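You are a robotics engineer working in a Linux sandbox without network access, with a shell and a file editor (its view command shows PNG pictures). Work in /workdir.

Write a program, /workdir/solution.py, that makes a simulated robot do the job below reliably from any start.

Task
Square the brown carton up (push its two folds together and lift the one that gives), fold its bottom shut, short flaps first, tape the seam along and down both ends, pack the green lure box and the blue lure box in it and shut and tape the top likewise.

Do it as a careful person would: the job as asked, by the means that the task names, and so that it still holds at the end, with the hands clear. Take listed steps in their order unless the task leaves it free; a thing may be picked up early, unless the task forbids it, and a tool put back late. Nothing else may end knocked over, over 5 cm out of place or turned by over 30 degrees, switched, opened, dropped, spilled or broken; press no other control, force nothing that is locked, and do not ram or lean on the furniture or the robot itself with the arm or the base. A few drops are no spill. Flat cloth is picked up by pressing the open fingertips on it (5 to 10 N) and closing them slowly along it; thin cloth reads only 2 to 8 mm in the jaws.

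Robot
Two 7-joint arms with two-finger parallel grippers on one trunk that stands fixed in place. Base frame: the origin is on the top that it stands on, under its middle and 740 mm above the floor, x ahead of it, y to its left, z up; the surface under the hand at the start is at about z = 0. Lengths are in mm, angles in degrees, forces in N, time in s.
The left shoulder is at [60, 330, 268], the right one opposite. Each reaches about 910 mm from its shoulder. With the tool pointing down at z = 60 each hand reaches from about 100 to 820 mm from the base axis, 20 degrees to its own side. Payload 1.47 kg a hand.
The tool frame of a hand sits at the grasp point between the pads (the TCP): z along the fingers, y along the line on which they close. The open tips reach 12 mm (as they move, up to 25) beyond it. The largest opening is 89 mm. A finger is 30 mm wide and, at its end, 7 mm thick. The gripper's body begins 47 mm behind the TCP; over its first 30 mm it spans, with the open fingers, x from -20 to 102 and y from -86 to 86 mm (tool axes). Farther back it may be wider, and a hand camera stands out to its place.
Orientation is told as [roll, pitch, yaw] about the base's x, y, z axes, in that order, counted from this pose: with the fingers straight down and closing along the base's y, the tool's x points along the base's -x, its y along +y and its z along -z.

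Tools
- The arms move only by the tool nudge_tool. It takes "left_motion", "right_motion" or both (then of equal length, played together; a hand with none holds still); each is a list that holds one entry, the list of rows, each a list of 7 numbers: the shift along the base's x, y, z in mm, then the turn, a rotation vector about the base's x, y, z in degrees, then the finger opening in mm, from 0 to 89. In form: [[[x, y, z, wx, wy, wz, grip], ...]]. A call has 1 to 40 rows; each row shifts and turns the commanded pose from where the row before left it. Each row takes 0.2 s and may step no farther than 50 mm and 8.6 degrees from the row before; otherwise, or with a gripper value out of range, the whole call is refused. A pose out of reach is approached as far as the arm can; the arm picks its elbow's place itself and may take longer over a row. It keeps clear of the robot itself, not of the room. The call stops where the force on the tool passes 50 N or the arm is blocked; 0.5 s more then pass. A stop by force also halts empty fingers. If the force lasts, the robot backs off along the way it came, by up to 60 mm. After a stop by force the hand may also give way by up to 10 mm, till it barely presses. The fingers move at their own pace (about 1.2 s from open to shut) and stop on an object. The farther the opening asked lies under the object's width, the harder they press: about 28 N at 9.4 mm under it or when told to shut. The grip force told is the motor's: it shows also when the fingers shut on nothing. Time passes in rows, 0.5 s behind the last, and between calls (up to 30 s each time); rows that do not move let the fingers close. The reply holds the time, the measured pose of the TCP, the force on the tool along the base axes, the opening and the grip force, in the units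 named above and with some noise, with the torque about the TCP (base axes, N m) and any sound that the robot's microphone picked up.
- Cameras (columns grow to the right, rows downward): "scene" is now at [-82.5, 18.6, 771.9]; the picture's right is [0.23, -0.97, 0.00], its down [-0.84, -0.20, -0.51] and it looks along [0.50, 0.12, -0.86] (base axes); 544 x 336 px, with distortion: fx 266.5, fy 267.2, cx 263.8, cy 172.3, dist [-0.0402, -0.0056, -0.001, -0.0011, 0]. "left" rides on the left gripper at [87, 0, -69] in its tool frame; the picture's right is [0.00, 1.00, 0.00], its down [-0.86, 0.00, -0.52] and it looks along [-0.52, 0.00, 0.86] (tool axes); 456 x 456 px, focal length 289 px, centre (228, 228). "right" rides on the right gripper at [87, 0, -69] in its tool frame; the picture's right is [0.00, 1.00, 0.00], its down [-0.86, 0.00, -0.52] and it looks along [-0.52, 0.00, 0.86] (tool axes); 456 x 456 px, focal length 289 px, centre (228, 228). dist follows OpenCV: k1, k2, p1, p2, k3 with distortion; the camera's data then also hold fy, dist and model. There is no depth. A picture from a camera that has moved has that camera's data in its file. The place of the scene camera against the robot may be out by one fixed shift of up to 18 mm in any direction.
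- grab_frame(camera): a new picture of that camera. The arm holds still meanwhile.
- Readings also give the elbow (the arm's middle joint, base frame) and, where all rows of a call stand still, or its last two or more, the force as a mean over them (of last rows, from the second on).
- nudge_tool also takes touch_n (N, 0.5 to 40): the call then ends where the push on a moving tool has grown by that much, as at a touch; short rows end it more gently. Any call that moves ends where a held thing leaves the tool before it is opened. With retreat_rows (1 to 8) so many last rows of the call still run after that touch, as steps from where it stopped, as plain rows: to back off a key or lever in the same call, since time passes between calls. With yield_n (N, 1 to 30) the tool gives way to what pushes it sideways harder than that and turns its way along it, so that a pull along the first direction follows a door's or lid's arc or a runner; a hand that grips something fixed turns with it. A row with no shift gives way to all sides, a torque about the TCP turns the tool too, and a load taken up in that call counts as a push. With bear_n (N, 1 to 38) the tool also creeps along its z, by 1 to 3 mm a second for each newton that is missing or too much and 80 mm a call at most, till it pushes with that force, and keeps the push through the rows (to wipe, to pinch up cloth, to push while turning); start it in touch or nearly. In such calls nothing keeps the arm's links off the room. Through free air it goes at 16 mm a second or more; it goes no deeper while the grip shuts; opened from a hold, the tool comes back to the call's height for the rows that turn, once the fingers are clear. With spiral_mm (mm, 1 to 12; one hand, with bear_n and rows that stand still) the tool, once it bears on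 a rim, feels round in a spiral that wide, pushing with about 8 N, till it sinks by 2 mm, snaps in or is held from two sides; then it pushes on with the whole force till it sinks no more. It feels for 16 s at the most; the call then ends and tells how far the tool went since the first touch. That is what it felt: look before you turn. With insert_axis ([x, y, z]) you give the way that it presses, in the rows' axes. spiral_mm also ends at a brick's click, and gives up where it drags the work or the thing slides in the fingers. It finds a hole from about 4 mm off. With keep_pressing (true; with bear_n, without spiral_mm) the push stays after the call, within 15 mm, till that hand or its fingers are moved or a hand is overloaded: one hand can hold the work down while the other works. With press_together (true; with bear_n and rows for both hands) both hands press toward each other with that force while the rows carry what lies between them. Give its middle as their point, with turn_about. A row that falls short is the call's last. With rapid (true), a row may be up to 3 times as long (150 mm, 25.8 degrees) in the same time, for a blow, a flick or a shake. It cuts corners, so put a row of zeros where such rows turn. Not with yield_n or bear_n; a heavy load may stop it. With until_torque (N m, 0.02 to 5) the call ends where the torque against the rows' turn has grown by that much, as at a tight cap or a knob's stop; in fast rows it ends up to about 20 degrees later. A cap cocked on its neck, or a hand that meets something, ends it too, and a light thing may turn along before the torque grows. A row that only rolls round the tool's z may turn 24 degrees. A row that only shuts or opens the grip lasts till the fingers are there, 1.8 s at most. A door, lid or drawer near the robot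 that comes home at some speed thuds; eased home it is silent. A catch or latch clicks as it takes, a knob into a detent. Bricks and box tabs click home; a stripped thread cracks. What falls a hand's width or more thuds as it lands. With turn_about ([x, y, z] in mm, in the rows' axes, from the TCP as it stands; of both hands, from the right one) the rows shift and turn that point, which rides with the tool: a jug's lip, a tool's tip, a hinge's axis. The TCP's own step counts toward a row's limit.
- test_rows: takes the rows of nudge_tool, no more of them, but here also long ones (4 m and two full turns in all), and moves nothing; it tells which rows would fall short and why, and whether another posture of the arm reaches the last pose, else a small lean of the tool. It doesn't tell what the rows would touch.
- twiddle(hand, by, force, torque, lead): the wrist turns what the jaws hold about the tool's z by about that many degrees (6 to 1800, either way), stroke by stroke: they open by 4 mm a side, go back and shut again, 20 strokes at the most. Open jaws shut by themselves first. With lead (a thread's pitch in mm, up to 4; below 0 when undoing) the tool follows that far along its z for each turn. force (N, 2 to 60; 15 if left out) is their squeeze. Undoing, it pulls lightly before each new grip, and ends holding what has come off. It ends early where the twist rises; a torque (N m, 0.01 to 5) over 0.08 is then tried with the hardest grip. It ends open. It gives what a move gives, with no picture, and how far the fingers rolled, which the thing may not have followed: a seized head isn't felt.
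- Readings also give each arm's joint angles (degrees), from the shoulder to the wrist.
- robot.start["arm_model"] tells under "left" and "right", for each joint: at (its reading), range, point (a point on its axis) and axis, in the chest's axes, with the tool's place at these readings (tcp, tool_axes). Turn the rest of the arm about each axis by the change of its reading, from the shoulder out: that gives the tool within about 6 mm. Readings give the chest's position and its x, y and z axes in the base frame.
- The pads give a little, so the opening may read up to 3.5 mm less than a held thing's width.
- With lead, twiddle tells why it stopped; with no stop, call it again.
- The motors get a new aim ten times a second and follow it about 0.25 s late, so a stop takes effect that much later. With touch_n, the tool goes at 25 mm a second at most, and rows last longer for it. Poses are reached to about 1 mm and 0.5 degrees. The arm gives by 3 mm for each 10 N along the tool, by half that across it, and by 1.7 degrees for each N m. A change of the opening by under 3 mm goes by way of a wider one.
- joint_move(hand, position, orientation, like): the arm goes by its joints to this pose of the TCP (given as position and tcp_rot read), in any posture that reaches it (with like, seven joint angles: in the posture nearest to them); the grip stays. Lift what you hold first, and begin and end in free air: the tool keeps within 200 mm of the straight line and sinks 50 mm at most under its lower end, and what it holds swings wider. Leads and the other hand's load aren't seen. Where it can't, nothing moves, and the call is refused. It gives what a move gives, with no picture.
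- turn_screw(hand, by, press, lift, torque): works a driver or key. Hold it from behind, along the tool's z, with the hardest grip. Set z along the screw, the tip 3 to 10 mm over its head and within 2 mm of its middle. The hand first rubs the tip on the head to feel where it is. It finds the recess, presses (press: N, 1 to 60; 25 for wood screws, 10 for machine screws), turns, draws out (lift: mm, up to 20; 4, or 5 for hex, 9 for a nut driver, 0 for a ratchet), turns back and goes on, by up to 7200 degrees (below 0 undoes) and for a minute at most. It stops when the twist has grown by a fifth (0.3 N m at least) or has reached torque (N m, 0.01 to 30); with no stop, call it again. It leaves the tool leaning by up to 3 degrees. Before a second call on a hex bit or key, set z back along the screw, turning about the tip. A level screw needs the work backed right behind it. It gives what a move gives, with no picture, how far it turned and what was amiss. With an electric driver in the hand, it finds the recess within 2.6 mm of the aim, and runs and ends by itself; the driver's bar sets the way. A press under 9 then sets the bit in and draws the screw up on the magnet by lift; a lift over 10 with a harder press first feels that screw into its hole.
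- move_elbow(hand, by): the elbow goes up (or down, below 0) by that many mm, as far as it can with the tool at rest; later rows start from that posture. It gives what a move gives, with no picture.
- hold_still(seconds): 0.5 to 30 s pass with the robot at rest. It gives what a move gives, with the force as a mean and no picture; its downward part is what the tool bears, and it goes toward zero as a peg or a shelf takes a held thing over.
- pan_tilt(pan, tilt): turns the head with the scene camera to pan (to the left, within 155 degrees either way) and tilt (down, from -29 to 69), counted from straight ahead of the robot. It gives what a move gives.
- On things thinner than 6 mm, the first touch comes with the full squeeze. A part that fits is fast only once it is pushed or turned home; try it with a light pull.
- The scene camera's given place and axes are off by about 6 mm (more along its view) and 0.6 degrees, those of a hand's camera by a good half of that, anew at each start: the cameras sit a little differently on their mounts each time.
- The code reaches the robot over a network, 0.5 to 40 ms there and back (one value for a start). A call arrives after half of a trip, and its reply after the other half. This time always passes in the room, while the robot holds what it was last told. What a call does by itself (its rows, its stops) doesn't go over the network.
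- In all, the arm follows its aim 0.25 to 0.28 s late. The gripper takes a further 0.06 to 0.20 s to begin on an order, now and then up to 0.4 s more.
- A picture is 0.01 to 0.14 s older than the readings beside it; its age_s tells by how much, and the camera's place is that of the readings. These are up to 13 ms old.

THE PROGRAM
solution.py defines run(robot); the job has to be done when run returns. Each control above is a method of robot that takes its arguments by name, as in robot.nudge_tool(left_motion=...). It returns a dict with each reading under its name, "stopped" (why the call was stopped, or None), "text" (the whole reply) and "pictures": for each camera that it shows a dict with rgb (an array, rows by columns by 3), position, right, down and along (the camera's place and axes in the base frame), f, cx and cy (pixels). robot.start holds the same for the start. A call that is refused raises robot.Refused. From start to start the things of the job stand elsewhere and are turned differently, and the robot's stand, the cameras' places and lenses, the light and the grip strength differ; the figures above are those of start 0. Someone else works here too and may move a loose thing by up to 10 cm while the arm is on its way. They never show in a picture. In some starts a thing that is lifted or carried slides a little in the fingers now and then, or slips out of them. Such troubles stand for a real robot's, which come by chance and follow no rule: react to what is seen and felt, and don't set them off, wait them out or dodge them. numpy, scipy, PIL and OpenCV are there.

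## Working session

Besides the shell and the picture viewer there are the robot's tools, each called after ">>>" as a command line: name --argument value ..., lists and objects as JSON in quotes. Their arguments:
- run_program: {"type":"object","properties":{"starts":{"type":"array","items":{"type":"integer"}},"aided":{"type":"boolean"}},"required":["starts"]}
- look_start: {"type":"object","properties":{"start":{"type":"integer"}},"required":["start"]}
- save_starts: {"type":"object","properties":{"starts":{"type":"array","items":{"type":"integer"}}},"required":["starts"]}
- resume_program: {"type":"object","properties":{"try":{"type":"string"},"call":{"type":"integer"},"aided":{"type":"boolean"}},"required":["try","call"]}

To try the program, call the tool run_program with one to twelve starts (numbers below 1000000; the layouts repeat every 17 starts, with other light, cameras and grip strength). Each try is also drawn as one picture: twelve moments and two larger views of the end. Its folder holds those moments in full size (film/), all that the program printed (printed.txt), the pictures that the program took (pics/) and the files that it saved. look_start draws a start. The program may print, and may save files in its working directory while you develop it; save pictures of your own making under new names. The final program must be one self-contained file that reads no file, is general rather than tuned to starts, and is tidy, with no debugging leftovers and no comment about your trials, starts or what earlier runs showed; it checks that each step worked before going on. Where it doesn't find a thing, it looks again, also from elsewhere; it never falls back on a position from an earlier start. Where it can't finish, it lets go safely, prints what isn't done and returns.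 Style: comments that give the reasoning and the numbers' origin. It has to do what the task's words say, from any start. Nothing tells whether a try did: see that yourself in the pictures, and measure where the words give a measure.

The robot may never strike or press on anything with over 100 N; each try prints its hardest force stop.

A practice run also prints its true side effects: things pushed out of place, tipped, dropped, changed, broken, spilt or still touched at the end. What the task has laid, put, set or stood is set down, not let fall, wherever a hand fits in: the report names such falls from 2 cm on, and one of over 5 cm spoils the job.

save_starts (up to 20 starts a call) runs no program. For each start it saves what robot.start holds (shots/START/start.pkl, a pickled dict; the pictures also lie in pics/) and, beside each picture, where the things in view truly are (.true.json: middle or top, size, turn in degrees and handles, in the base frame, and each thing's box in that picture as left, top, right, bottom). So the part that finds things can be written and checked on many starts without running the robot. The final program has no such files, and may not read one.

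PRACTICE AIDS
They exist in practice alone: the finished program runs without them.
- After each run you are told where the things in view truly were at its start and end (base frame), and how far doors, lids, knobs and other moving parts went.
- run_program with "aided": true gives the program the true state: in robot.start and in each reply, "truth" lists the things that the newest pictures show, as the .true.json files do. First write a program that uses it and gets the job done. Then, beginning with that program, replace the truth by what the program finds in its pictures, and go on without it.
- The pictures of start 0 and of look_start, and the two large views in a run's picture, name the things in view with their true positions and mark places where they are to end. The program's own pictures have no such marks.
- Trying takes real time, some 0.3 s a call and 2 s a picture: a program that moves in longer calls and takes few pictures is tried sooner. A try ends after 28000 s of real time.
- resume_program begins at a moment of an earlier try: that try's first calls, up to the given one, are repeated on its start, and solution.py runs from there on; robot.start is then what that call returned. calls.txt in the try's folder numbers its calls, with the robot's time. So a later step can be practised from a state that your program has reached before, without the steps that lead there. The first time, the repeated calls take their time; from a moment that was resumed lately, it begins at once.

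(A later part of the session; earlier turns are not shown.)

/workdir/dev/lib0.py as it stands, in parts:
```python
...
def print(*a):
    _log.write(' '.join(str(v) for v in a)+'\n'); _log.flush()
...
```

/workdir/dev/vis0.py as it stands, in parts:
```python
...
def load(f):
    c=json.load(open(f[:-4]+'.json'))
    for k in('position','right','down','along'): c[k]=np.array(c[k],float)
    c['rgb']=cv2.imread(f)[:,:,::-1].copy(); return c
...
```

View /workdir/v/a.png

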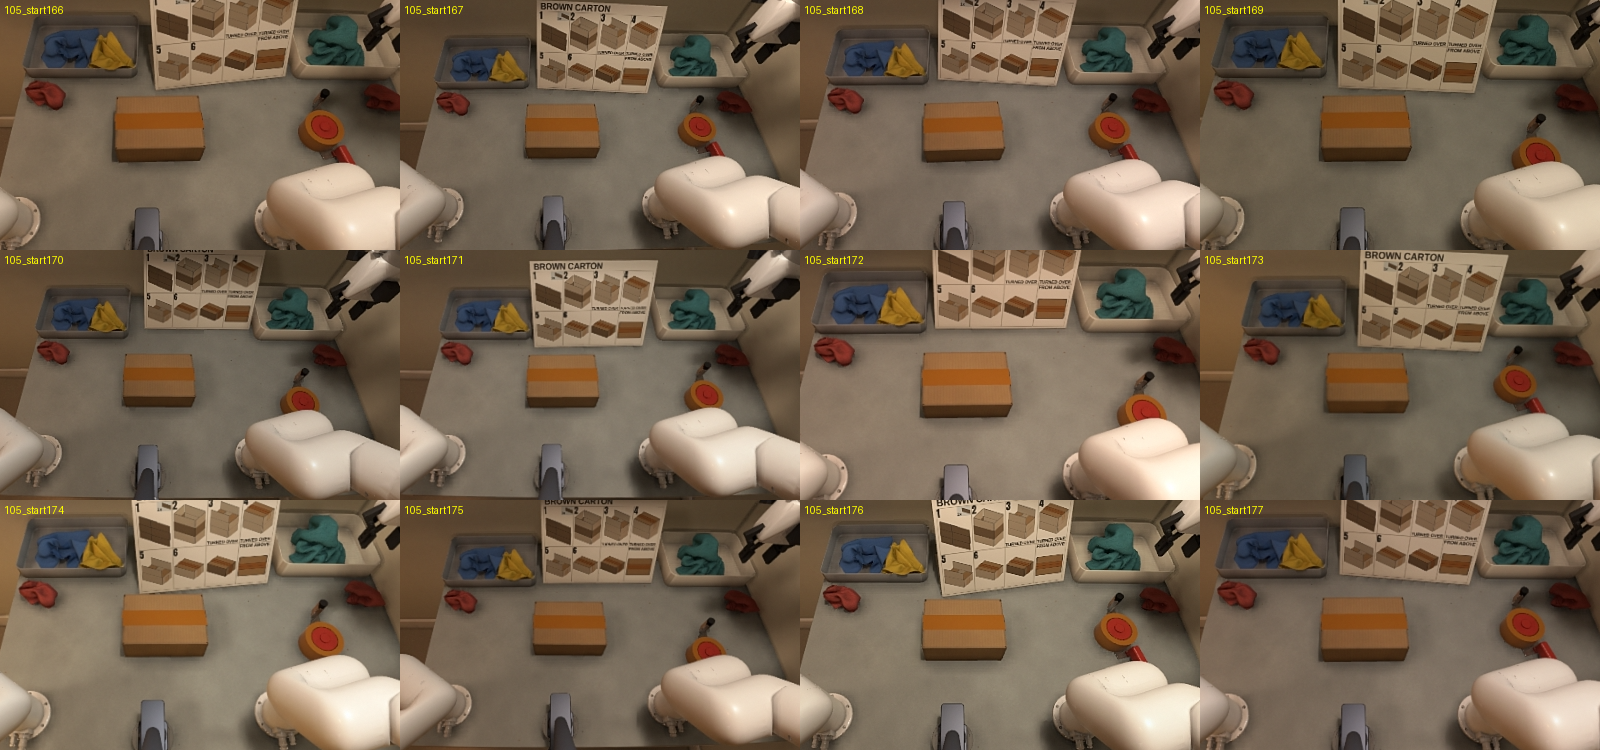

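```bash
cd /workdir; sed -n 420,740p src/d_job.py
```

```text
            carton = self.eyes.standing(HALF_OPEN, OPEN, skews=SKEWS)
            if abs(carton.skew) < 3.5 and carton.in_place():
                return
            self.make_room()
            self.shear(carton, 0 if abs(carton.skew) < 3.5 else -np.sign(carton.skew) * beyond)
            beyond += 2
        raise Trouble('the carton does not stay square')

    def shear(self, carton, skew):
        """Pinch both end flaps, shear the carton so far, and leave it square at the work place."""
        rig = self.rig

        def pinch(hand, middle, across, skew):
            along = rot(Z, 90 + skew) @ across
            return level(middle + along * SIDE[hand] * (LONG + CARD) / 2, 2 * HALF_OPEN - 13), upright(across)

        def way(hand, one, other):
            (a, b), (c, d), (e, f) = zip(one, other)
            return [pinch(hand, a + (b - a) * t, unit(c + (d - c) * t), e + (f - e) * t) for t in np.linspace(0, 1, 19)]

        found, beyond, square = (carton.middle, carton.across, carton.skew), (vec(230, WORK_PLACE[1], 0), X, skew), (WORK_PLACE, X, 0)
        rig.set_grip(left=70, right=70)
        for hand in HANDS:
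            rig.travel(hand, [shifted(pinch(hand, *found), Z * 80)] + [pinch(hand, *state) for state in (found, beyond, square)], mind_other=False)
        rig.move({hand: [shifted(pinch(hand, *found), Z * 35)] for hand in HANDS})
        if rig.move({hand: [pinch(hand, *found)] for hand in HANDS}, step=5, touch_n=5):
            raise Trouble('the fingers landed on a flap')
        rig.set_grip(left=0, right=0)
        if not all(2 < rig.width(hand) < 7 for hand in HANDS):
            raise Trouble('the flaps are not in the fingers')
        if skew:
            rig.move({hand: way(hand, found, beyond) for hand in HANDS})
            rig.wait(20)
        rig.move({hand: way(hand, beyond if skew else found, square) for hand in HANDS})
        rig.set_grip(left=50, right=50)
        rig.move({hand: [shifted(rig.pose[hand], Z * 80)] for hand in HANDS})
        rig.things['carton'] = Carton(WORK_PLACE, Y, HALF_OPEN).block()
        rig.rest(RIGHT, LEFT)

    # ----- the flaps -----

    def fold_pair(self, carton, outward, lean, opening, radius, angle, back):
        """Fold two facing flaps at once, so that the pushes cancel and the light carton stays put."""
        rig = self.rig

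        def at(hand, angle):
            return carton.on_flap(outward[hand], upright(outward[hand], lean), angle, radius, opening)

        rig.set_grip(left=opening, right=opening)
        for hand in (RIGHT, LEFT):
            rig.travel(hand, [shifted(at(hand, 0), outward[hand] * 20 + Z * 70), at(hand, 0), at(hand, angle)])
        rig.move({hand: [shifted(at(hand, 0), outward[hand] * 15)]
                  + [at(hand, a) for a in np.arange(0, angle + 1, 6)] for hand in HANDS})
        rig.wait(3)
        if min(np.linalg.norm(rig.force(hand)) for hand in HANDS) < 2:
            raise Trouble('a hand has missed its flap')
        rig.move({hand: [at(hand, a) for a in np.linspace(angle, back, 8)]
                  + [shifted(at(hand, back), outward[hand] * 30 + Z * 100)] for hand in HANDS})
        rig.rest(RIGHT, LEFT)

    def fold_bottom(self):
        """Creases give back 65 degrees, and the long flaps jam on short ones that stand up by over 5."""
        carton = self.carton(HALF_OPEN, OPEN, SHORT_IN, AJAR)
        if carton.flaps != AJAR:
            self.fold_pair(carton, {LEFT: carton.along, RIGHT: -carton.along}, 12, 0, 60, 150, 65)
            carton = self.carton(HALF_OPEN, OPEN, SHORT_IN)
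            if carton.flaps != SHORT_IN:
                raise Trouble('the short flaps stay up')
        self.fold_pair(carton, {LEFT: -carton.ahead, RIGHT: carton.ahead}, 14, 60, 52, 78, 35)
        if self.carton(HALF_OPEN, SHORT_IN, AJAR).flaps != AJAR:
            raise Trouble('the long flaps stay up')

    def fold_top(self):
        """The goods leave no room to fold the short flaps past flat, so they spring up again unless
        the left hand holds them down until the far long flap lies over them."""
        rig = self.rig
        carton = self.carton(HALF_SHUT, OPEN, AJAR)
        along, ahead = carton.along, carton.ahead

        def holder(angle):      # its left finger folds the left flap; at the end its right one is on the other
            radius = np.interp(angle, (45, 90), (64, 67.5))
            tips = carton.at(-20, (LONG + CARD) / 2 - radius * sin(angle) - 44.5 + 2 * cos(angle),
                             carton.waist + SHORT_CREASE + radius * cos(angle) + 2 * sin(angle))
            return on_tips(tips, upright(ahead, -20), 89)

        def short(angle):       # between the left hand and the far flap, whose edge its knuckles must miss
            return carton.on_flap(-along, upright(-along, 30), angle, np.interp(angle, (45, 90), (62, 56)), aside=16)

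        def far(angle):
            return carton.on_flap(ahead, upright(ahead, 28), angle, 64, aside=-70)

        def near(angle):
            return carton.on_flap(-ahead, upright(-ahead, 14), angle, 52, 60, aside=-70)

        rig.set_grip(left=89, right=0)
        rig.travel(LEFT, [shifted(holder(0), along * 15 + Z * 80), holder(0), holder(97)])
        rig.travel(RIGHT, [shifted(short(0), Z * 80 - along * 20), short(0), short(97)])
        rig.move({LEFT: [shifted(holder(0), along * 15)] + [holder(a) for a in np.linspace(0, 45, 9)],
                  RIGHT: [shifted(short(0), -along * 15)] + [short(a) for a in np.linspace(0, 45, 9)]})
        rig.go(RIGHT, *[short(a) for a in np.linspace(50, 93, 9)])
        rig.go(LEFT, *[holder(a) for a in np.linspace(50, 93, 9)])
        rig.go(RIGHT, shifted(short(93), Z * 25 - along * 10), shifted(short(93), Z * 140 - along * 70), step=25)
        rig.press(LEFT, -Z, HOLD_FORCE, 3, 30)
        rig.travel(RIGHT, [shifted(far(0), ahead * 20 + Z * 70), far(0), far(50)], mind_other=False)
        rig.go(RIGHT, shifted(far(0), ahead * 15))
        if rig.go(RIGHT, *[far(a) for a in np.linspace(0, 54, 14)], touch_n=15):      # a crease alone takes 8
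            raise Trouble('the far flap jams on a short one')
        rig.go(LEFT, shifted(rig.pose[LEFT], Z * 20 - ahead * 7), shifted(rig.pose[LEFT], Z * 110 - ahead * 35 + along * 40), step=15)
        rig.go(RIGHT, *[far(a) for a in np.linspace(60, 88, 6)])
        rig.press(RIGHT, -Z, HOLD_FORCE, 3, 20)
        rig.set_grip(left=60)
        rig.travel(LEFT, [shifted(near(0), Z * 70 - ahead * 25), near(0), near(78)], mind_other=False)
        rig.go(LEFT, shifted(near(0), -ahead * 20), *[near(a) for a in np.linspace(0, 78, 14)])
        rig.wait(3)
        if np.linalg.norm(rig.force(LEFT)) < 2:
            raise Trouble('a hand has missed its flap')
        rig.move({hand: [flap(a) for a in np.linspace(78, 35, 8)] + [shifted(flap(35), outward * 20 + Z * 100)]
                  for hand, flap, outward in ((LEFT, near, -ahead), (RIGHT, far, ahead))})
        rig.rest(RIGHT, LEFT)
        if self.carton(HALF_SHUT, OPEN, AJAR).flaps != AJAR:
            raise Trouble('the long flaps stay up')

    # ----- taping -----

    def reach_gun(self, way_for, opening):
        """Hover at the first of the poses that way_for gives for the gun's place, and look again from there."""
        rig = self.rig
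        place = self.eyes.gun()
        rig.set_grip(right=opening)
        rig.travel(RIGHT, way_for(*place))
        seen = self.eyes.gun(search=False)
        if np.linalg.norm(seen[0] - place[0]) > 25 or seen[1] @ place[1] < cos(12):
            raise Trouble('the tape gun is not where it was')
        return seen

    def slide_gun(self, goal):
        """Draw the gun over the bench by its knob, which the fingers can pinch from any side."""
        rig = self.rig

        def way_for(origin, forward, turn):
            stops = [(at + gun_axes(to) @ ROLL_AT, to) for at, to in ((origin, forward), goal)]
            if forward @ goal[1] < cos(45):
                stops[1:1] = (TURNING_PLACE, forward), (TURNING_PLACE, goal[1])
            way = [on_tips(knob + Z * ROLL_TOP, upright(rot(Z, turn) @ to), 40) for knob, to in stops]
            return [shifted(way[0], Z * 70), *way, shifted(way[-1], Z * 50)]

        place = self.eyes.gun()
        turn = max(range(-150, 181, 30), key=lambda turn: min(
            rig.margin(RIGHT, way_for(*place, turn), [rig.things['carton']]), 30) - abs(turn) / 30)
        _, start, *way, _ = way_for(*self.reach_gun(lambda *place: way_for(*place, turn), 50), turn)
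        rig.go(RIGHT, shifted(start, Z * 14))
        if not rig.go(RIGHT, shifted(start, -Z * 8), step=2, touch_n=3):
            raise Trouble('the fingers did not meet the tape gun')
        rig.shift(RIGHT, Z * 1.5)       # the tips reach farther as they shut
        rig.set_grip(right=0)
        if abs(rig.width(RIGHT) - 2 * KNOB_RADIUS) > 5:
            raise Trouble('the knob of the tape gun is not in the fingers')
        rig.go(RIGHT, *[(level(tcp, rig.pose[RIGHT][0][2]), axes) for tcp, axes in way], step=10)
        rig.set_grip(right=50)
        rig.shift(RIGHT, Z * 70)
        rig.rest(RIGHT)

    def fetch_gun(self, waist):
        """See that the gun lies on its plate, to the right of the work. One that has slipped out may lie anyhow."""
        tried = None
        for _ in range(10):
            try:
                origin, forward = self.eyes.gun(search=False)
                axes = gun_axes(forward)
            except Trouble:
                self.eyes.standing(waist, SHUT, AJAR)       # it may have knocked the carton aside
                views = self.eyes.all_round()
                origin, axes = self.eyes.fallen_gun(views)
            up, others = axes[2, 2], [block for name, block in self.rig.things.items() if name != 'gun']
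            if up > cos(10) and origin[1] < -440 and axes[:, 0] @ GUN_STATION[1] > cos(45):
                return
            unmoved = tried is not None and steps_between(tried, (origin, axes), 15, 15) == 1
            tried = None if unmoved else (origin, axes)
            try:
                if up > cos(10) and not unmoved:
                    self.slide_gun(GUN_STATION)
                elif abs(up) < sin(15) and not unmoved:
                    self.tip_gun(origin, axes, others)
                elif up < -cos(15) and not unmoved:
                    self.flip_gun(origin, axes, others, views)
                else:       # it leans on something, or lies where there is no room to work on it
                    self.drag_gun(origin, axes)
            except Trouble as trouble:
                print(f'Could not fetch the tape gun: {trouble}.')
                self.let_go()
        raise Trouble('the tape gun does not come to lie as it should')

    def drag_gun(self, origin, axes):
        """The fingertips straddle the roll, which is 29 thick from its middle plane."""
        top = origin + axes @ (ROLL_AT + Z * 29) + Z * (29 * abs(axes[2, 2]) + 34 * np.hypot(*axes[2, :2]))
        self.drag(top, TURNING_PLACE, level(axes[:, 0]), np.clip(wrap(yaw_of(GUN_STATION[1]) - yaw_of(axes[:, 0])), -40, 40), 16)

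    def tip_gun(self, origin, axes, others):
        """Push the gun from its edge over onto its plate, 15 under the roll's top. Once they touch, the fingertips
        rise as that spot does when it tips, or their friction would hold it down and it would only slide."""
        rig = self.rig
        push, start = -unit(level(axes[:, 2])), level(origin + axes @ (ROLL_AT + Z * 82), 2 * ROLL_RADIUS - 15)
        tools = [upright(rot(Z, turn) @ push, lean) for lean in (0, 25, -25) for turn in (180, 0, 90, -90)]
        ways = [[on_tips(start + by, tool) for by in (Z * 110, 0, push * 30, push * 65 + Z * 14, push * 95 + Z * 14)]
                for tool in tools if tool[:, 2] @ push > -.1]
        rig.set_grip(right=0)
        if any(rig.go(RIGHT, pose, step=5, touch_n=10) for pose in ways[rig.travel_best(RIGHT, ways, others)][1:]):
            raise Trouble('there is no room to tip the tape gun over')
        rig.shift(RIGHT, Z * 130)
        rig.rest(RIGHT)

    def flip_gun(self, origin, axes, others, views):
        """Pinch the handle's end and lift it: the gun swivels between the pads till it hangs nose down.
        From there it can be laid on either side."""
        rig = self.rig

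        def way_for(origin, axes, sign, lean):
            forward, roll = unit(level(axes[:, 0])), origin + axes @ ROLL_AT
            tool = upright(forward * sign, lean)
            grasp = backed_off((origin + axes @ GUN_END, tool), 10)     # mid-pad
            grasp = shifted(grasp, Z * max(on_tips(Z * 2, tool, 22)[0][2] - grasp[0][2], 0))
            # It hangs 290 long, and from the left it must pass over the carton.
            hanging = vec(min(roll[0], 370), roll[1], 340 if roll[1] < -170 else 490), upright(forward * sign)
            return [backed_off(grasp, 90), grasp, shifted(grasp, Z * 10), hanging]

        def room(grasp):
            balls = np.vstack([OPEN_JAWS, HAND_BALLS])
            roll = origin + axes @ (ROLL_AT + Z * 29), axes, vec(ROLL_RADIUS, ROLL_RADIUS, 29) + 8
            return min((block_distance(grasp[0] + balls[:, :3] @ grasp[1].T, block) - balls[:, 3]).min() for block in [roll, *ROOM, *others])

        pinches = [(sign, lean) for lean in (0, 15, -15, 30, -30, 45, -45) for sign in (1, -1)
                   if room(way_for(origin, axes, sign, lean)[1]) > LEAST_MARGIN]
        ways = [way_for(origin, axes, *pinch) for pinch in pinches]
        rig.set_grip(right=70)
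        sign, lean = pinches[rig.travel_best(RIGHT, ways, others)]
        seen = self.eyes.fallen_gun(views + [self.eyes.picture(RIGHT, NOT_GUN)])
        if np.linalg.norm(seen[0] - origin) > 30 or np.linalg.norm(turn_between(axes, seen[1])) > 30:
            raise Trouble('the tape gun is not where it was')
        before, grasp, *lift = way_for(*seen, sign, lean)
        rig.go(RIGHT, before)
        if rig.go(RIGHT, grasp, step=5, touch_n=6):
            raise Trouble('the fingers landed on something by the tape gun')
        rig.set_grip(right=0)
        if abs(rig.width(RIGHT) - HANDLE_SIZE[1]) > 4:
            raise Trouble('the tape gun is not in the fingers')
        del rig.things['gun']
        rig.load[RIGHT] = np.array([[0, 0, 70, 25], [0, 0, 165, 70], [0, 0, 245, 45]])
        self.put_back = lambda: rig.holds(RIGHT) and self.lay_gun(-sign)
        rig.go(RIGHT, *lift, step=15, settle=4)
        self.put_back()

    def lay_gun(self, sign):
        """Lower the hanging gun onto its nose at the station, and lay its handle back. sign tells whether
        the camera is then toward its nose."""
        rig = self.rig
        place, forward = GUN_STATION
        axes = gun_axes(forward)

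        def at(t, lean):
            """The nose is drawn along a little, for it would jam if it were pushed."""
            pinch = place + axes @ (ROLLER_AT + rot(Y, (1 - t) * 80) @ (GUN_END - ROLLER_AT)) + Z * 35 * (1 - t) ** 2
            return backed_off((pinch, upright(forward * sign, -lean * sign)), 10)

        # The pads' friction holds it off plumb by up to 30 degrees; swinging the hand puts that on the right side.
        way = [shifted(at(0, -22), Z * 20 - forward * 50), shifted(at(0, 40), Z * 20)]
        way += [at(t, 40 - 30 * t ** 2) for t in np.linspace(0, 1, 13)]
        rig.travel(RIGHT, way)
        rig.go(RIGHT, *way[1:], step=12)
        self.put_back, rig.load[RIGHT] = None, NO_LOAD
        rig.set_grip(right=60)
        rig.go(RIGHT, backed_off(rig.pose[RIGHT], 90), step=25)
        self.eyes.note_gun(place, axes)
        rig.rest(RIGHT)

    def take_gun(self):
        rig = self.rig

        def way_for(origin, forward):
            grasp = origin + gun_axes(forward) @ GUN_GRASP, upright(forward, -GUN_SLANT)
            return [shifted(backed_off(grasp, 45), Z * 45), backed_off(grasp, 45), grasp, shifted(grasp, GUN_LIFT)]

        origin, forward = self.eyes.gun()
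        if rig.margin(RIGHT, way_for(origin, forward)) < 12 or origin[0] > 300:
            self.slide_gun(GUN_STATION)
        place = self.reach_gun(way_for, 60)
        _, before, grasp, lifted = way_for(*place)
        rig.go(RIGHT, before)
        if rig.go(RIGHT, grasp, step=5, touch_n=6):
            raise Trouble('the fingers landed on the tape gun')
        rig.set_grip(right=0)
        if abs(rig.width(RIGHT) - HANDLE_SIZE[1]) > 4:
            raise Trouble('the tape gun is not in the fingers')
        self.hold_gun(*self.eyes.held_gun(on_bench=True))
        del rig.things['gun']
        self.put_back = lambda: rig.holds(RIGHT) and self.return_gun(*place)
        rig.go(RIGHT, lifted, step=25, settle=4)

    def hold_gun(self, slant, grasp):
        origin, axes = self.gun_in_hand = gun_in_hand(slant, grasp)
        self.rig.load[RIGHT] = np.array([[*(origin + axes @ vec(*at)), radius] for *at, radius in GUN_BALLS])

    def check_gun(self):
        """The gun may have turned or slid in the fingers, and tape only takes if the roller lies flat."""
        slant, grasp = self.eyes.held_gun()
        self.hold_gun(slant, grasp)
        if abs(slant - GUN_SLANT) > 8 or np.linalg.norm(grasp - GUN_GRASP) > 12:
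            raise Trouble('the tape gun has slid in the fingers')

    def return_gun(self, place, forward):
        rig = self.rig
        try:
            self.hold_gun(*self.eyes.held_gun())
        except Trouble:     # it has slid so far that it dangles from the handle's end
            return self.lay_gun(1)
        origin, axes = self.gun_in_hand
        tool = gun_axes(forward) @ axes.T
        end = place - tool @ origin, tool
        rig.travel(RIGHT, [shifted(end, GUN_LIFT), shifted(end, Z * 20), end, backed_off(end, 45)])
        rig.go(RIGHT, shifted(end, Z * 20), step=30)
        if not rig.shift(RIGHT, -Z * 45, step=3, touch_n=5):
            raise Trouble('the tape gun found no ground')
```

```bash
cd /workdir; sed -n 740,990p src/d_job.py; cat src/e_run.py
```

```text
            raise Trouble('the tape gun found no ground')
        self.put_back, rig.load[RIGHT] = None, NO_LOAD
        rig.set_grip(right=55)
        rig.go(RIGHT, backed_off(rig.pose[RIGHT], 40), shifted(backed_off(rig.pose[RIGHT], 45), Z * 50), step=25)
        self.eyes.note_gun(place, gun_axes(forward))
        rig.rest(RIGHT)

    def tidy_gun(self):
        self.fetch_gun(HALF_SHUT)
        for _ in range(3):
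            origin, forward = self.eyes.gun()
            if np.linalg.norm(origin - self.gun_home[0]) < 25 and forward @ self.gun_home[1] > cos(15):
                return
            self.slide_gun(self.gun_home)
        raise Trouble('the tape gun is not back in its place')

    def gun_at(self, carton, along, height, rise):
        """The right hand's pose for the roller's middle over the seam's line and above the top. The gun
        moves to the right, and its handle has risen so far from that way."""
        forward, axle = carton.along * cos(rise) - Z * sin(rise), np.cross(carton.along, Z)
        origin, axes = self.gun_in_hand
        tool = np.column_stack([forward, np.cross(axle, forward), axle]) @ axes.T
        return carton.at(0, along, carton.top + height) - tool @ (origin + axes @ ROLLER_AT), tool

    def roll(self, by, count, push, stiffness, free):
        """Roll along in some stretches, and set the roller's push anew after each."""
        rig, force = self.rig, TOP_FORCE if push[2] else END_FORCE
        try:
            rig.press(RIGHT, push, force, stiffness, 35, free)
            for _ in range(3):      # tape rips off the roll as soon as it has taken
                if 'rip' not in rig.sounds:
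                    rig.shift(RIGHT, push, settle=3)
            for _ in range(count):
                rig.shift(RIGHT, by / count, step=6, settle=3)
                rig.press(RIGHT, push, force, stiffness, 12, free)
        except Trouble:
            if rig.holds(RIGHT):        # part the tape while the carton is still held
                rig.go(RIGHT, shifted(rig.pose[RIGHT], -push * 30), shifted(rig.pose[RIGHT], Z * 110 - level(push) * 80), step=20)
            raise

    def bring_gun(self, carton):
        """To the start of the tack, in a posture from which the whole strip can be laid as well."""
        stations = [(-70, 90, 45), (-10, 12, 45), (-190, 80, 45), *TO_LEFT_END, (ROLLER_OUT, 15, 80), (-END, 12, 45),
                    (-ROLLER_OUT, -RIGHT_TAIL, 40), (-ROLLER_OUT - 110, 110, 40)]
        self.rig.travel(RIGHT, [self.gun_at(carton, *station) for station in stations], mind_other=False)

    def tack(self, carton):
        """The left hand shuts the long flaps, and a short piece of tape takes over from it."""
        rig = self.rig

        def shutting(angle):
            """A fingertip on each long flap, 50 from its crease."""
            opening = min(SHORT - 100 * sin(angle), 89)
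            return on_tips(carton.at(0, 80, carton.top + 50 * cos(angle)), upright(carton.along, 14), opening), opening

        rig.set_grip(left=89)
        rig.travel(LEFT, [shifted(shutting(0)[0], Z * 60), shutting(90)[0]])
        for angle in (30, 45, 57, 70, 85):
            pose, opening = shutting(angle)
            rig.go(LEFT, pose, grip=opening, step=8)
        rig.hold_down(LEFT, 30)
        if abs(rig.measured(LEFT)[0][2] - shutting(90)[0][0][2]) > 7:
            raise Trouble('the long flaps do not lie flat')
        self.bring_gun(carton)
        self.check_gun()
        rig.go(RIGHT, self.gun_at(carton, -10, 22, 45), step=25)
        rig.sounds.clear()
        self.roll(-carton.along * 90, 2, -Z, 1.8, self.tare(RIGHT))
        rig.go(RIGHT, self.gun_at(carton, -110, 30, 45), self.gun_at(carton, -190, 80, 45), step=20)
        rig.shift(LEFT, Z * 60, step=20)
        if rig.sounds.count('rip') < 2:       # the roll gives one for about each 25 mm
            raise Trouble('the tape did not take')
        carton.flaps = SHUT
        rig.things['carton'] = carton.block()

    def strip(self, carton):
        """One strip up the left end, along the seam and down the right end."""
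        rig = self.rig
        way, out = -carton.along, ROLLER_OUT

        def through(*stations, step):
            rig.go(RIGHT, *[self.gun_at(carton, *station) for station in stations], step=step)

        # The left hand bears on the near flap's crease, where the gun passes it.
        hold = on_tips(carton.at(-66, 20, carton.top), upright(-carton.ahead, 28), 89)
        rig.set_grip(left=89)
        rig.travel(LEFT, [shifted(hold, Z * 60), hold])
        rig.go(LEFT, shifted(hold, Z * 3), step=15)
        rig.hold_down(LEFT, 30)
        self.check_gun()
        through(*TO_LEFT_END, step=30)
        free = self.tare(RIGHT)
        rig.sounds.clear()
        self.roll(Z * (LEFT_TAIL - 12), 3, way, 1.2, free)
        # Round each corner the roller is lifted off, for it would jam on the step between wall and flaps.
        through((out + 4, -12, 92), (out + 4, 18, 80), (END - 17, 18, 55), step=12)
        began, heard = rig.sounds[-1:] == ['rip'], len(rig.sounds)
        self.roll(way * (2 * END - 30), 5, -Z, 1.9, free)
        through((13 - END, 18, 50), (-out - 4, 18, 40), (-out - 4, -13, 40), step=12)
        whole = began and 'snap' not in rig.sounds[heard:]
        rig.sounds.clear()
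        self.roll(-Z * (RIGHT_TAIL - 13), 2, -way, 1.7, free)
        self.strip_laid = whole and rig.sounds[:1] == ['rip']
        # Drawn off the wall, the tape parts on the blade.
        through((-out - 30, -RIGHT_TAIL, 40), (-out - 80, 70 - RIGHT_TAIL, 40), (-out - 110, 110, 40), step=20)
        rig.go(LEFT, shifted(hold, Z * 30), shifted(hold, Z * 80), step=20)
        rig.rest(LEFT)
        if not self.strip_laid:
            raise Trouble('the tape did not run from end to end')

    def tape(self, waist):
        self.fetch_gun(waist)
        if not self.strip_laid:
            tacked = self.eyes.taped(self.carton(waist, AJAR)).sum() >= 5
            self.take_gun()
            carton = self.eyes.standing(waist, SHUT if tacked else AJAR)
            if tacked:
                self.bring_gun(carton)
            else:
                self.tack(carton)
            self.strip(carton)
            self.put_back()
        whole = self.eyes.taped(self.eyes.standing(waist, SHUT)).all()
        self.strip_laid = False
        if not whole:
            raise Trouble('the seam is not taped all along')

    # ----- turning over and packing -----

    def carton(self, waist, *stages):
        """The standing carton. If it has been pushed from the work place, it is taken back there first."""
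        carton = self.eyes.standing(waist, *stages)
        if not carton.in_place():
            self.make_room()
            self.carry_carton(carton)
            carton = self.eyes.standing(waist, *stages)
        return carton

    def carry_carton(self, carton, roll=0):
        """Squeeze the end walls between the fingertips and take the carton to the work place. On the
        way it may roll toward the robot, by 180 degrees or by the last 90 of them."""
        rig = self.rig
        squeeze = {LEFT: 0., RIGHT: 0.}
        # Its middle goes just high enough for its corners and the hands to clear the bench.
        heights = {0: carton.waist + vec(0, 10, 10, 10, 10), 90: (carton.waist, 100, 110, 90, HALF_SHUT + 10),
                   180: (HALF_OPEN, 155, 155, 125, HALF_SHUT + 10)}[roll]

        def at(hand, t, gap=0.):
            # The wrists stay above and ahead of the fingertips all the way, so the hands tilt over
            # from one edge of their tips to the other.
            yaw, rolled = rot(Z, wrap(90 - yaw_of(carton.along)) * t), 180 - roll * (1 - t) if roll else 0
            inward, up = -SIDE[hand] * (yaw @ carton.along), yaw @ rot(carton.along, 20 - rolled) @ Z
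            tilt = np.interp(rolled, (0, 76, 180), (45, 0, -38)) if roll else 70
            axes, edge = attitude(inward * cos(tilt) - up * sin(tilt), -up), 15 * np.sign(tilt)
            middle = level(carton.middle + (WORK_PLACE - carton.middle) * t, np.interp(t, (0, .15, .5, .8, 1), heights))
            if roll == 180:     # farther out, or the wrists would come too near the shoulders
                middle += X * 50 * sin(rolled)
            if roll == 90:      # the hands begin level, and hold it above its middle to keep off the bench
                middle += yaw @ rot(carton.along, -90 * t) @ Z * 25
            touch = middle - inward * (END + gap - squeeze[hand]) + up * edge
            return touch - axes @ vec(-edge, 0, tip_length(60)), axes

        def keep_squeeze(t, most):
            for _ in range(10):
                missing = 14 - sum(SIDE[hand] * rig.force(hand)[1] for hand in HANDS) / 2
                if abs(missing) < 2.5:
                    return
                for hand in HANDS:
                    squeeze[hand] += np.clip(missing / 5, -2, 2)
                if squeeze[LEFT] > most:
                    break
                rig.move({hand: [at(hand, t)] for hand in HANDS}, settle=2)
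            raise Trouble('the hands have no hold on the carton')

        def set_down():
            free = sum(rig.force(hand)[2] for hand in HANDS)
            room = min((middles[:, 2] - radii).min() for middles, radii in map(rig.balls, HANDS))
            for _ in range(int(room / 2)):
                rig.move({hand: [shifted(rig.pose[hand], -Z * 2)] for hand in HANDS}, settle=3)
                if sum(rig.force(hand)[2] for hand in HANDS) > free + 3:
                    break
            self.put_back = None
            rig.move({hand: [shifted(rig.pose[hand], Y * SIDE[hand] * 25), shifted(rig.pose[hand], vec(0, SIDE[hand] * 45, 130))]
                      for hand in HANDS}, step=20)

        rig.set_grip(left=60, right=60)
        for hand in HANDS:
            rig.travel(hand, [shifted(at(hand, 0, 40), Z * 80)] + [at(hand, t) for t in np.linspace(0, 1, 13)])
        rig.move({hand: [at(hand, 0, 25), at(hand, 0, 4)] for hand in HANDS}, step=20)
        rig.move({hand: [at(hand, 0)] for hand in HANDS}, step=2, settle=2)
        self.put_back = set_down
        keep_squeeze(0, 15)
        most = squeeze[LEFT] + 7        # if it takes more, the fingertips have slid off the walls
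        for leg in np.linspace(0, 1, 31)[1:].reshape(6, 5):
            rig.move({hand: [at(hand, t) for t in leg] for hand in HANDS}, step=15, settle=2)
            keep_squeeze(leg[-1], most)
        set_down()
        rig.things['carton'] = Carton(WORK_PLACE, Y, HALF_SHUT if roll else carton.waist).block()
        rig.rest(RIGHT, LEFT)

    def turn_over(self):
        """If it slides in the hands on the way, it is set down on a long wall and rolled on from there."""
        for _ in range(4):
            self.make_room()
            carton = self.eyes.standing(HALF_OPEN, SHUT)      # its outline is much the same whichever side is up
            if self.eyes.taped(carton).mean() > .5:
                roll = 180
            elif self.eyes.wall_up(carton):
                roll, carton = 90, Carton(carton.at((HALF_SHUT - HALF_OPEN) / 2, 0, 0), carton.along, SHORT / 2 + CARD)
            else:
                return
            self.carry_carton(carton, roll if carton.in_place() else 0)
        raise Trouble('the carton has not turned over')

    def pack(self, name):
        """The knuckles are as wide as the carton, and would lift it on their way out. So the hand goes
        in turned by 30 degrees, which leaves 4 mm on each side, and one box lies on the other."""
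        rig = self.rig
        for _ in range(3):
            carton = self.carton(HALF_SHUT, OPEN)
            middle, along = carton.at(0, 0, 2 * CARD + LURE_BOX[2] * (LURES.index(name) + .5)), rot(Z, 30) @ carton.along
            if name in self.over_carton and self.eyes.holds_lure(carton, name):
                break
            plan = self.plan_lure(name, [(middle - carton.along * 6 * sign, along * sign) for sign in (1, -1)], 190, (0,))
            if plan[0] < 5:
                self.set_aside(name)
                continue
            self.over_carton.add(name)
            hand = self.carry_lure(name, plan, 190, 56)
            seen = self.eyes.lure_below(hand, lure_block(middle, along), (36, 24))
            rig.rest(hand)
            if seen:
                break
        else:
            raise Trouble(f'the {name} lure box is not in the carton')
        rig.things[name] = lure_block(middle, along)
        self.loose.remove(name)

    def steps(self):
        return [('look over the bench', self.survey), ('slide the carton into place and set the head camera', self.aim_camera),
                ('square the carton up', self.square_up), ('stand it bottom up', self.stand_up),
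                ('set it square', self.set_square), ('fold the bottom', self.fold_bottom),
                ('tape the bottom', lambda: self.tape(HALF_OPEN)),
                ('turn the carton over', self.turn_over), ('pack the green lure box', lambda: self.pack('green')),
                ('pack the blue lure box', lambda: self.pack('blue')), ('fold the top', self.fold_top),
                ('tape the top', lambda: self.tape(HALF_SHUT)), ('put the tape gun back', self.tidy_gun)]


def run(robot):
    """Do the steps in their order. Each looks first, so one that went wrong is simply tried again."""
    job = Job(robot)
    steps = job.steps()
    for index, (name, step) in enumerate(steps):
        for _ in range(ATTEMPTS):
            try:
                step()
                break
            except (Trouble, robot.Refused) as trouble:
                print(f'Could not {name}: {trouble}.')
                job.recover()
        else:
            job.give_up()
            print('Not done:', '; '.join(name for name, _ in steps[index:]))
            return
    print('The carton is packed and taped.')
```

```bash
cd /workdir; cp solution.py final_105.py; cp -r src src_105; python3 - <<'E'
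import pickle,json,glob,os,numpy as np
s=pickle.load(open('shots/5000/start.pkl','rb'))
for h in('left','right'): print(np.round(s['arm_model'][h]['point'][:2]))
seen=set()
for d in sorted(map(int,os.listdir('shots'))):
    if d%17 in seen: continue
    seen.add(d%17)
    T={}
    for f in glob.glob(f'shots/{d}/pics/*.true.json'):
        j=json.load(open(f))
        for t in (j if isinstance(j,list) else j.get('things',[])):
            T[t['name']]=t
    def g(n):
        t=T.get(n)
        return None if not t else (t.get('middle') or t.get('top'),t.get('turn', t.get('turn_deg')))
    print(d%17,[ (n[:5],g(n)) for n in T if n in('brown carton back wall','brown carton left wall','green lure box','blue lure box','red tape gun')])
E
```

```text
[[ 60. 330.   0.]
 [ 60. 330.   0.]]
[[  60. -330.    0.]
 [  60. -330.    0.]]
0 [('green', (None, None)), ('blue ', (None, None)), ('brown', (None, None))]
1 [('green', (None, None)), ('blue ', (None, None)), ('brown', (None, None)), ('red t', (None, None))]
2 [('green', (None, None)), ('blue ', (None, None)), ('brown', (None, None)), ('brown', (None, None))]
3 [('green', (None, None)), ('blue ', (None, None)), ('red t', (None, None)), ('brown', (None, None))]
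4 [('green', (None, None)), ('blue ', (None, None)), ('brown', (None, None)), ('brown', (None, None))]
5 [('green', (None, None)), ('blue ', (None, None)), ('brown', (None, None)), ('brown', (None, None))]
6 [('green', (None, None)), ('blue ', (None, None)), ('brown', (None, None)), ('brown', (None, None))]
7 [('green', (None, None)), ('blue ', (None, None)), ('brown', (None, None)), ('red t', (None, None)), ('brown', (None, None))]
8 [('green', (None, None)), ('blue ', (None, None)), ('brown', (None, None)), ('brown', (None, None))]
9 [('green', (None, None)), ('blue ', (None, None)), ('brown', (None, None)), ('brown', (None, None))]
10 [('green', (None, None)), ('blue ', (None, None)), ('red t', (None, None))]
11 [('green', (None, None)), ('blue ', (None, None)), ('brown', (None, None)), ('brown', (None, None))]
12 [('green', (None, None)), ('blue ', (None, None)), ('brown', (None, None)), ('red t', (None, None))]
13 [('green', (None, None)), ('blue ', (None, None)), ('brown', (None, None)), ('brown', (None, None))]
14 [('green', (None, None)), ('blue ', (None, None)), ('brown', (None, None)), ('brown', (None, None)), ('red t', (None, None))]
15 [('green', (None, None)), ('blue ', (None, None)), ('brown', (None, None)), ('brown', (None, None)), ('red t', (None, None))]
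16 [('green', (None, None)), ('blue ', (None, None)), ('brown', (None, None))]
```

>>> look_start --start 172

```text
time_s: 0.0
left_position: [419.4, 195.5, 260.6]
left_tcp_rot: [-0.1, -0.1, 0.0]
left_wrist_force: [-0.2, 0.8, -1.1]
left_moment: [0.01, 0.03, -0.01]
left_width: 89.1
left_grip_force: 0.1
left_joint angles: [88.3, -35.7, -55.3, 128.0, -29.6, 76.0, -133.5]
left_elbow: [100.2, 478.3, 523.2]
right_position: [501.3, -89.0, 294.6]
right_tcp_rot: [0.0, 0.0, 0.0]
right_wrist_force: [0.4, 0.0, 0.3]
right_moment: [-0.01, 0.01, 0.0]
right_width: 89.0
right_grip_force: 0.0
right_joint angles: [5.5, 5.0, 24.3, 100.5, -2.2, 74.9, -149.8]
right_elbow: [129.2, -299.6, 557.6]
chest position: [-0.1, 0.1, 267.9]
chest axes: [[1.0, 0.0004, 0.0], [-0.0004, 1.0, 0.0], [0.0, 0.0, 1.0]]
head pan, tilt: [6.4, 67.5]
pictures: runs/106_start172/pics/000_scene.png, runs/106_start172/pics/000_right.png, runs/106_start172/pics/000_left.png
```

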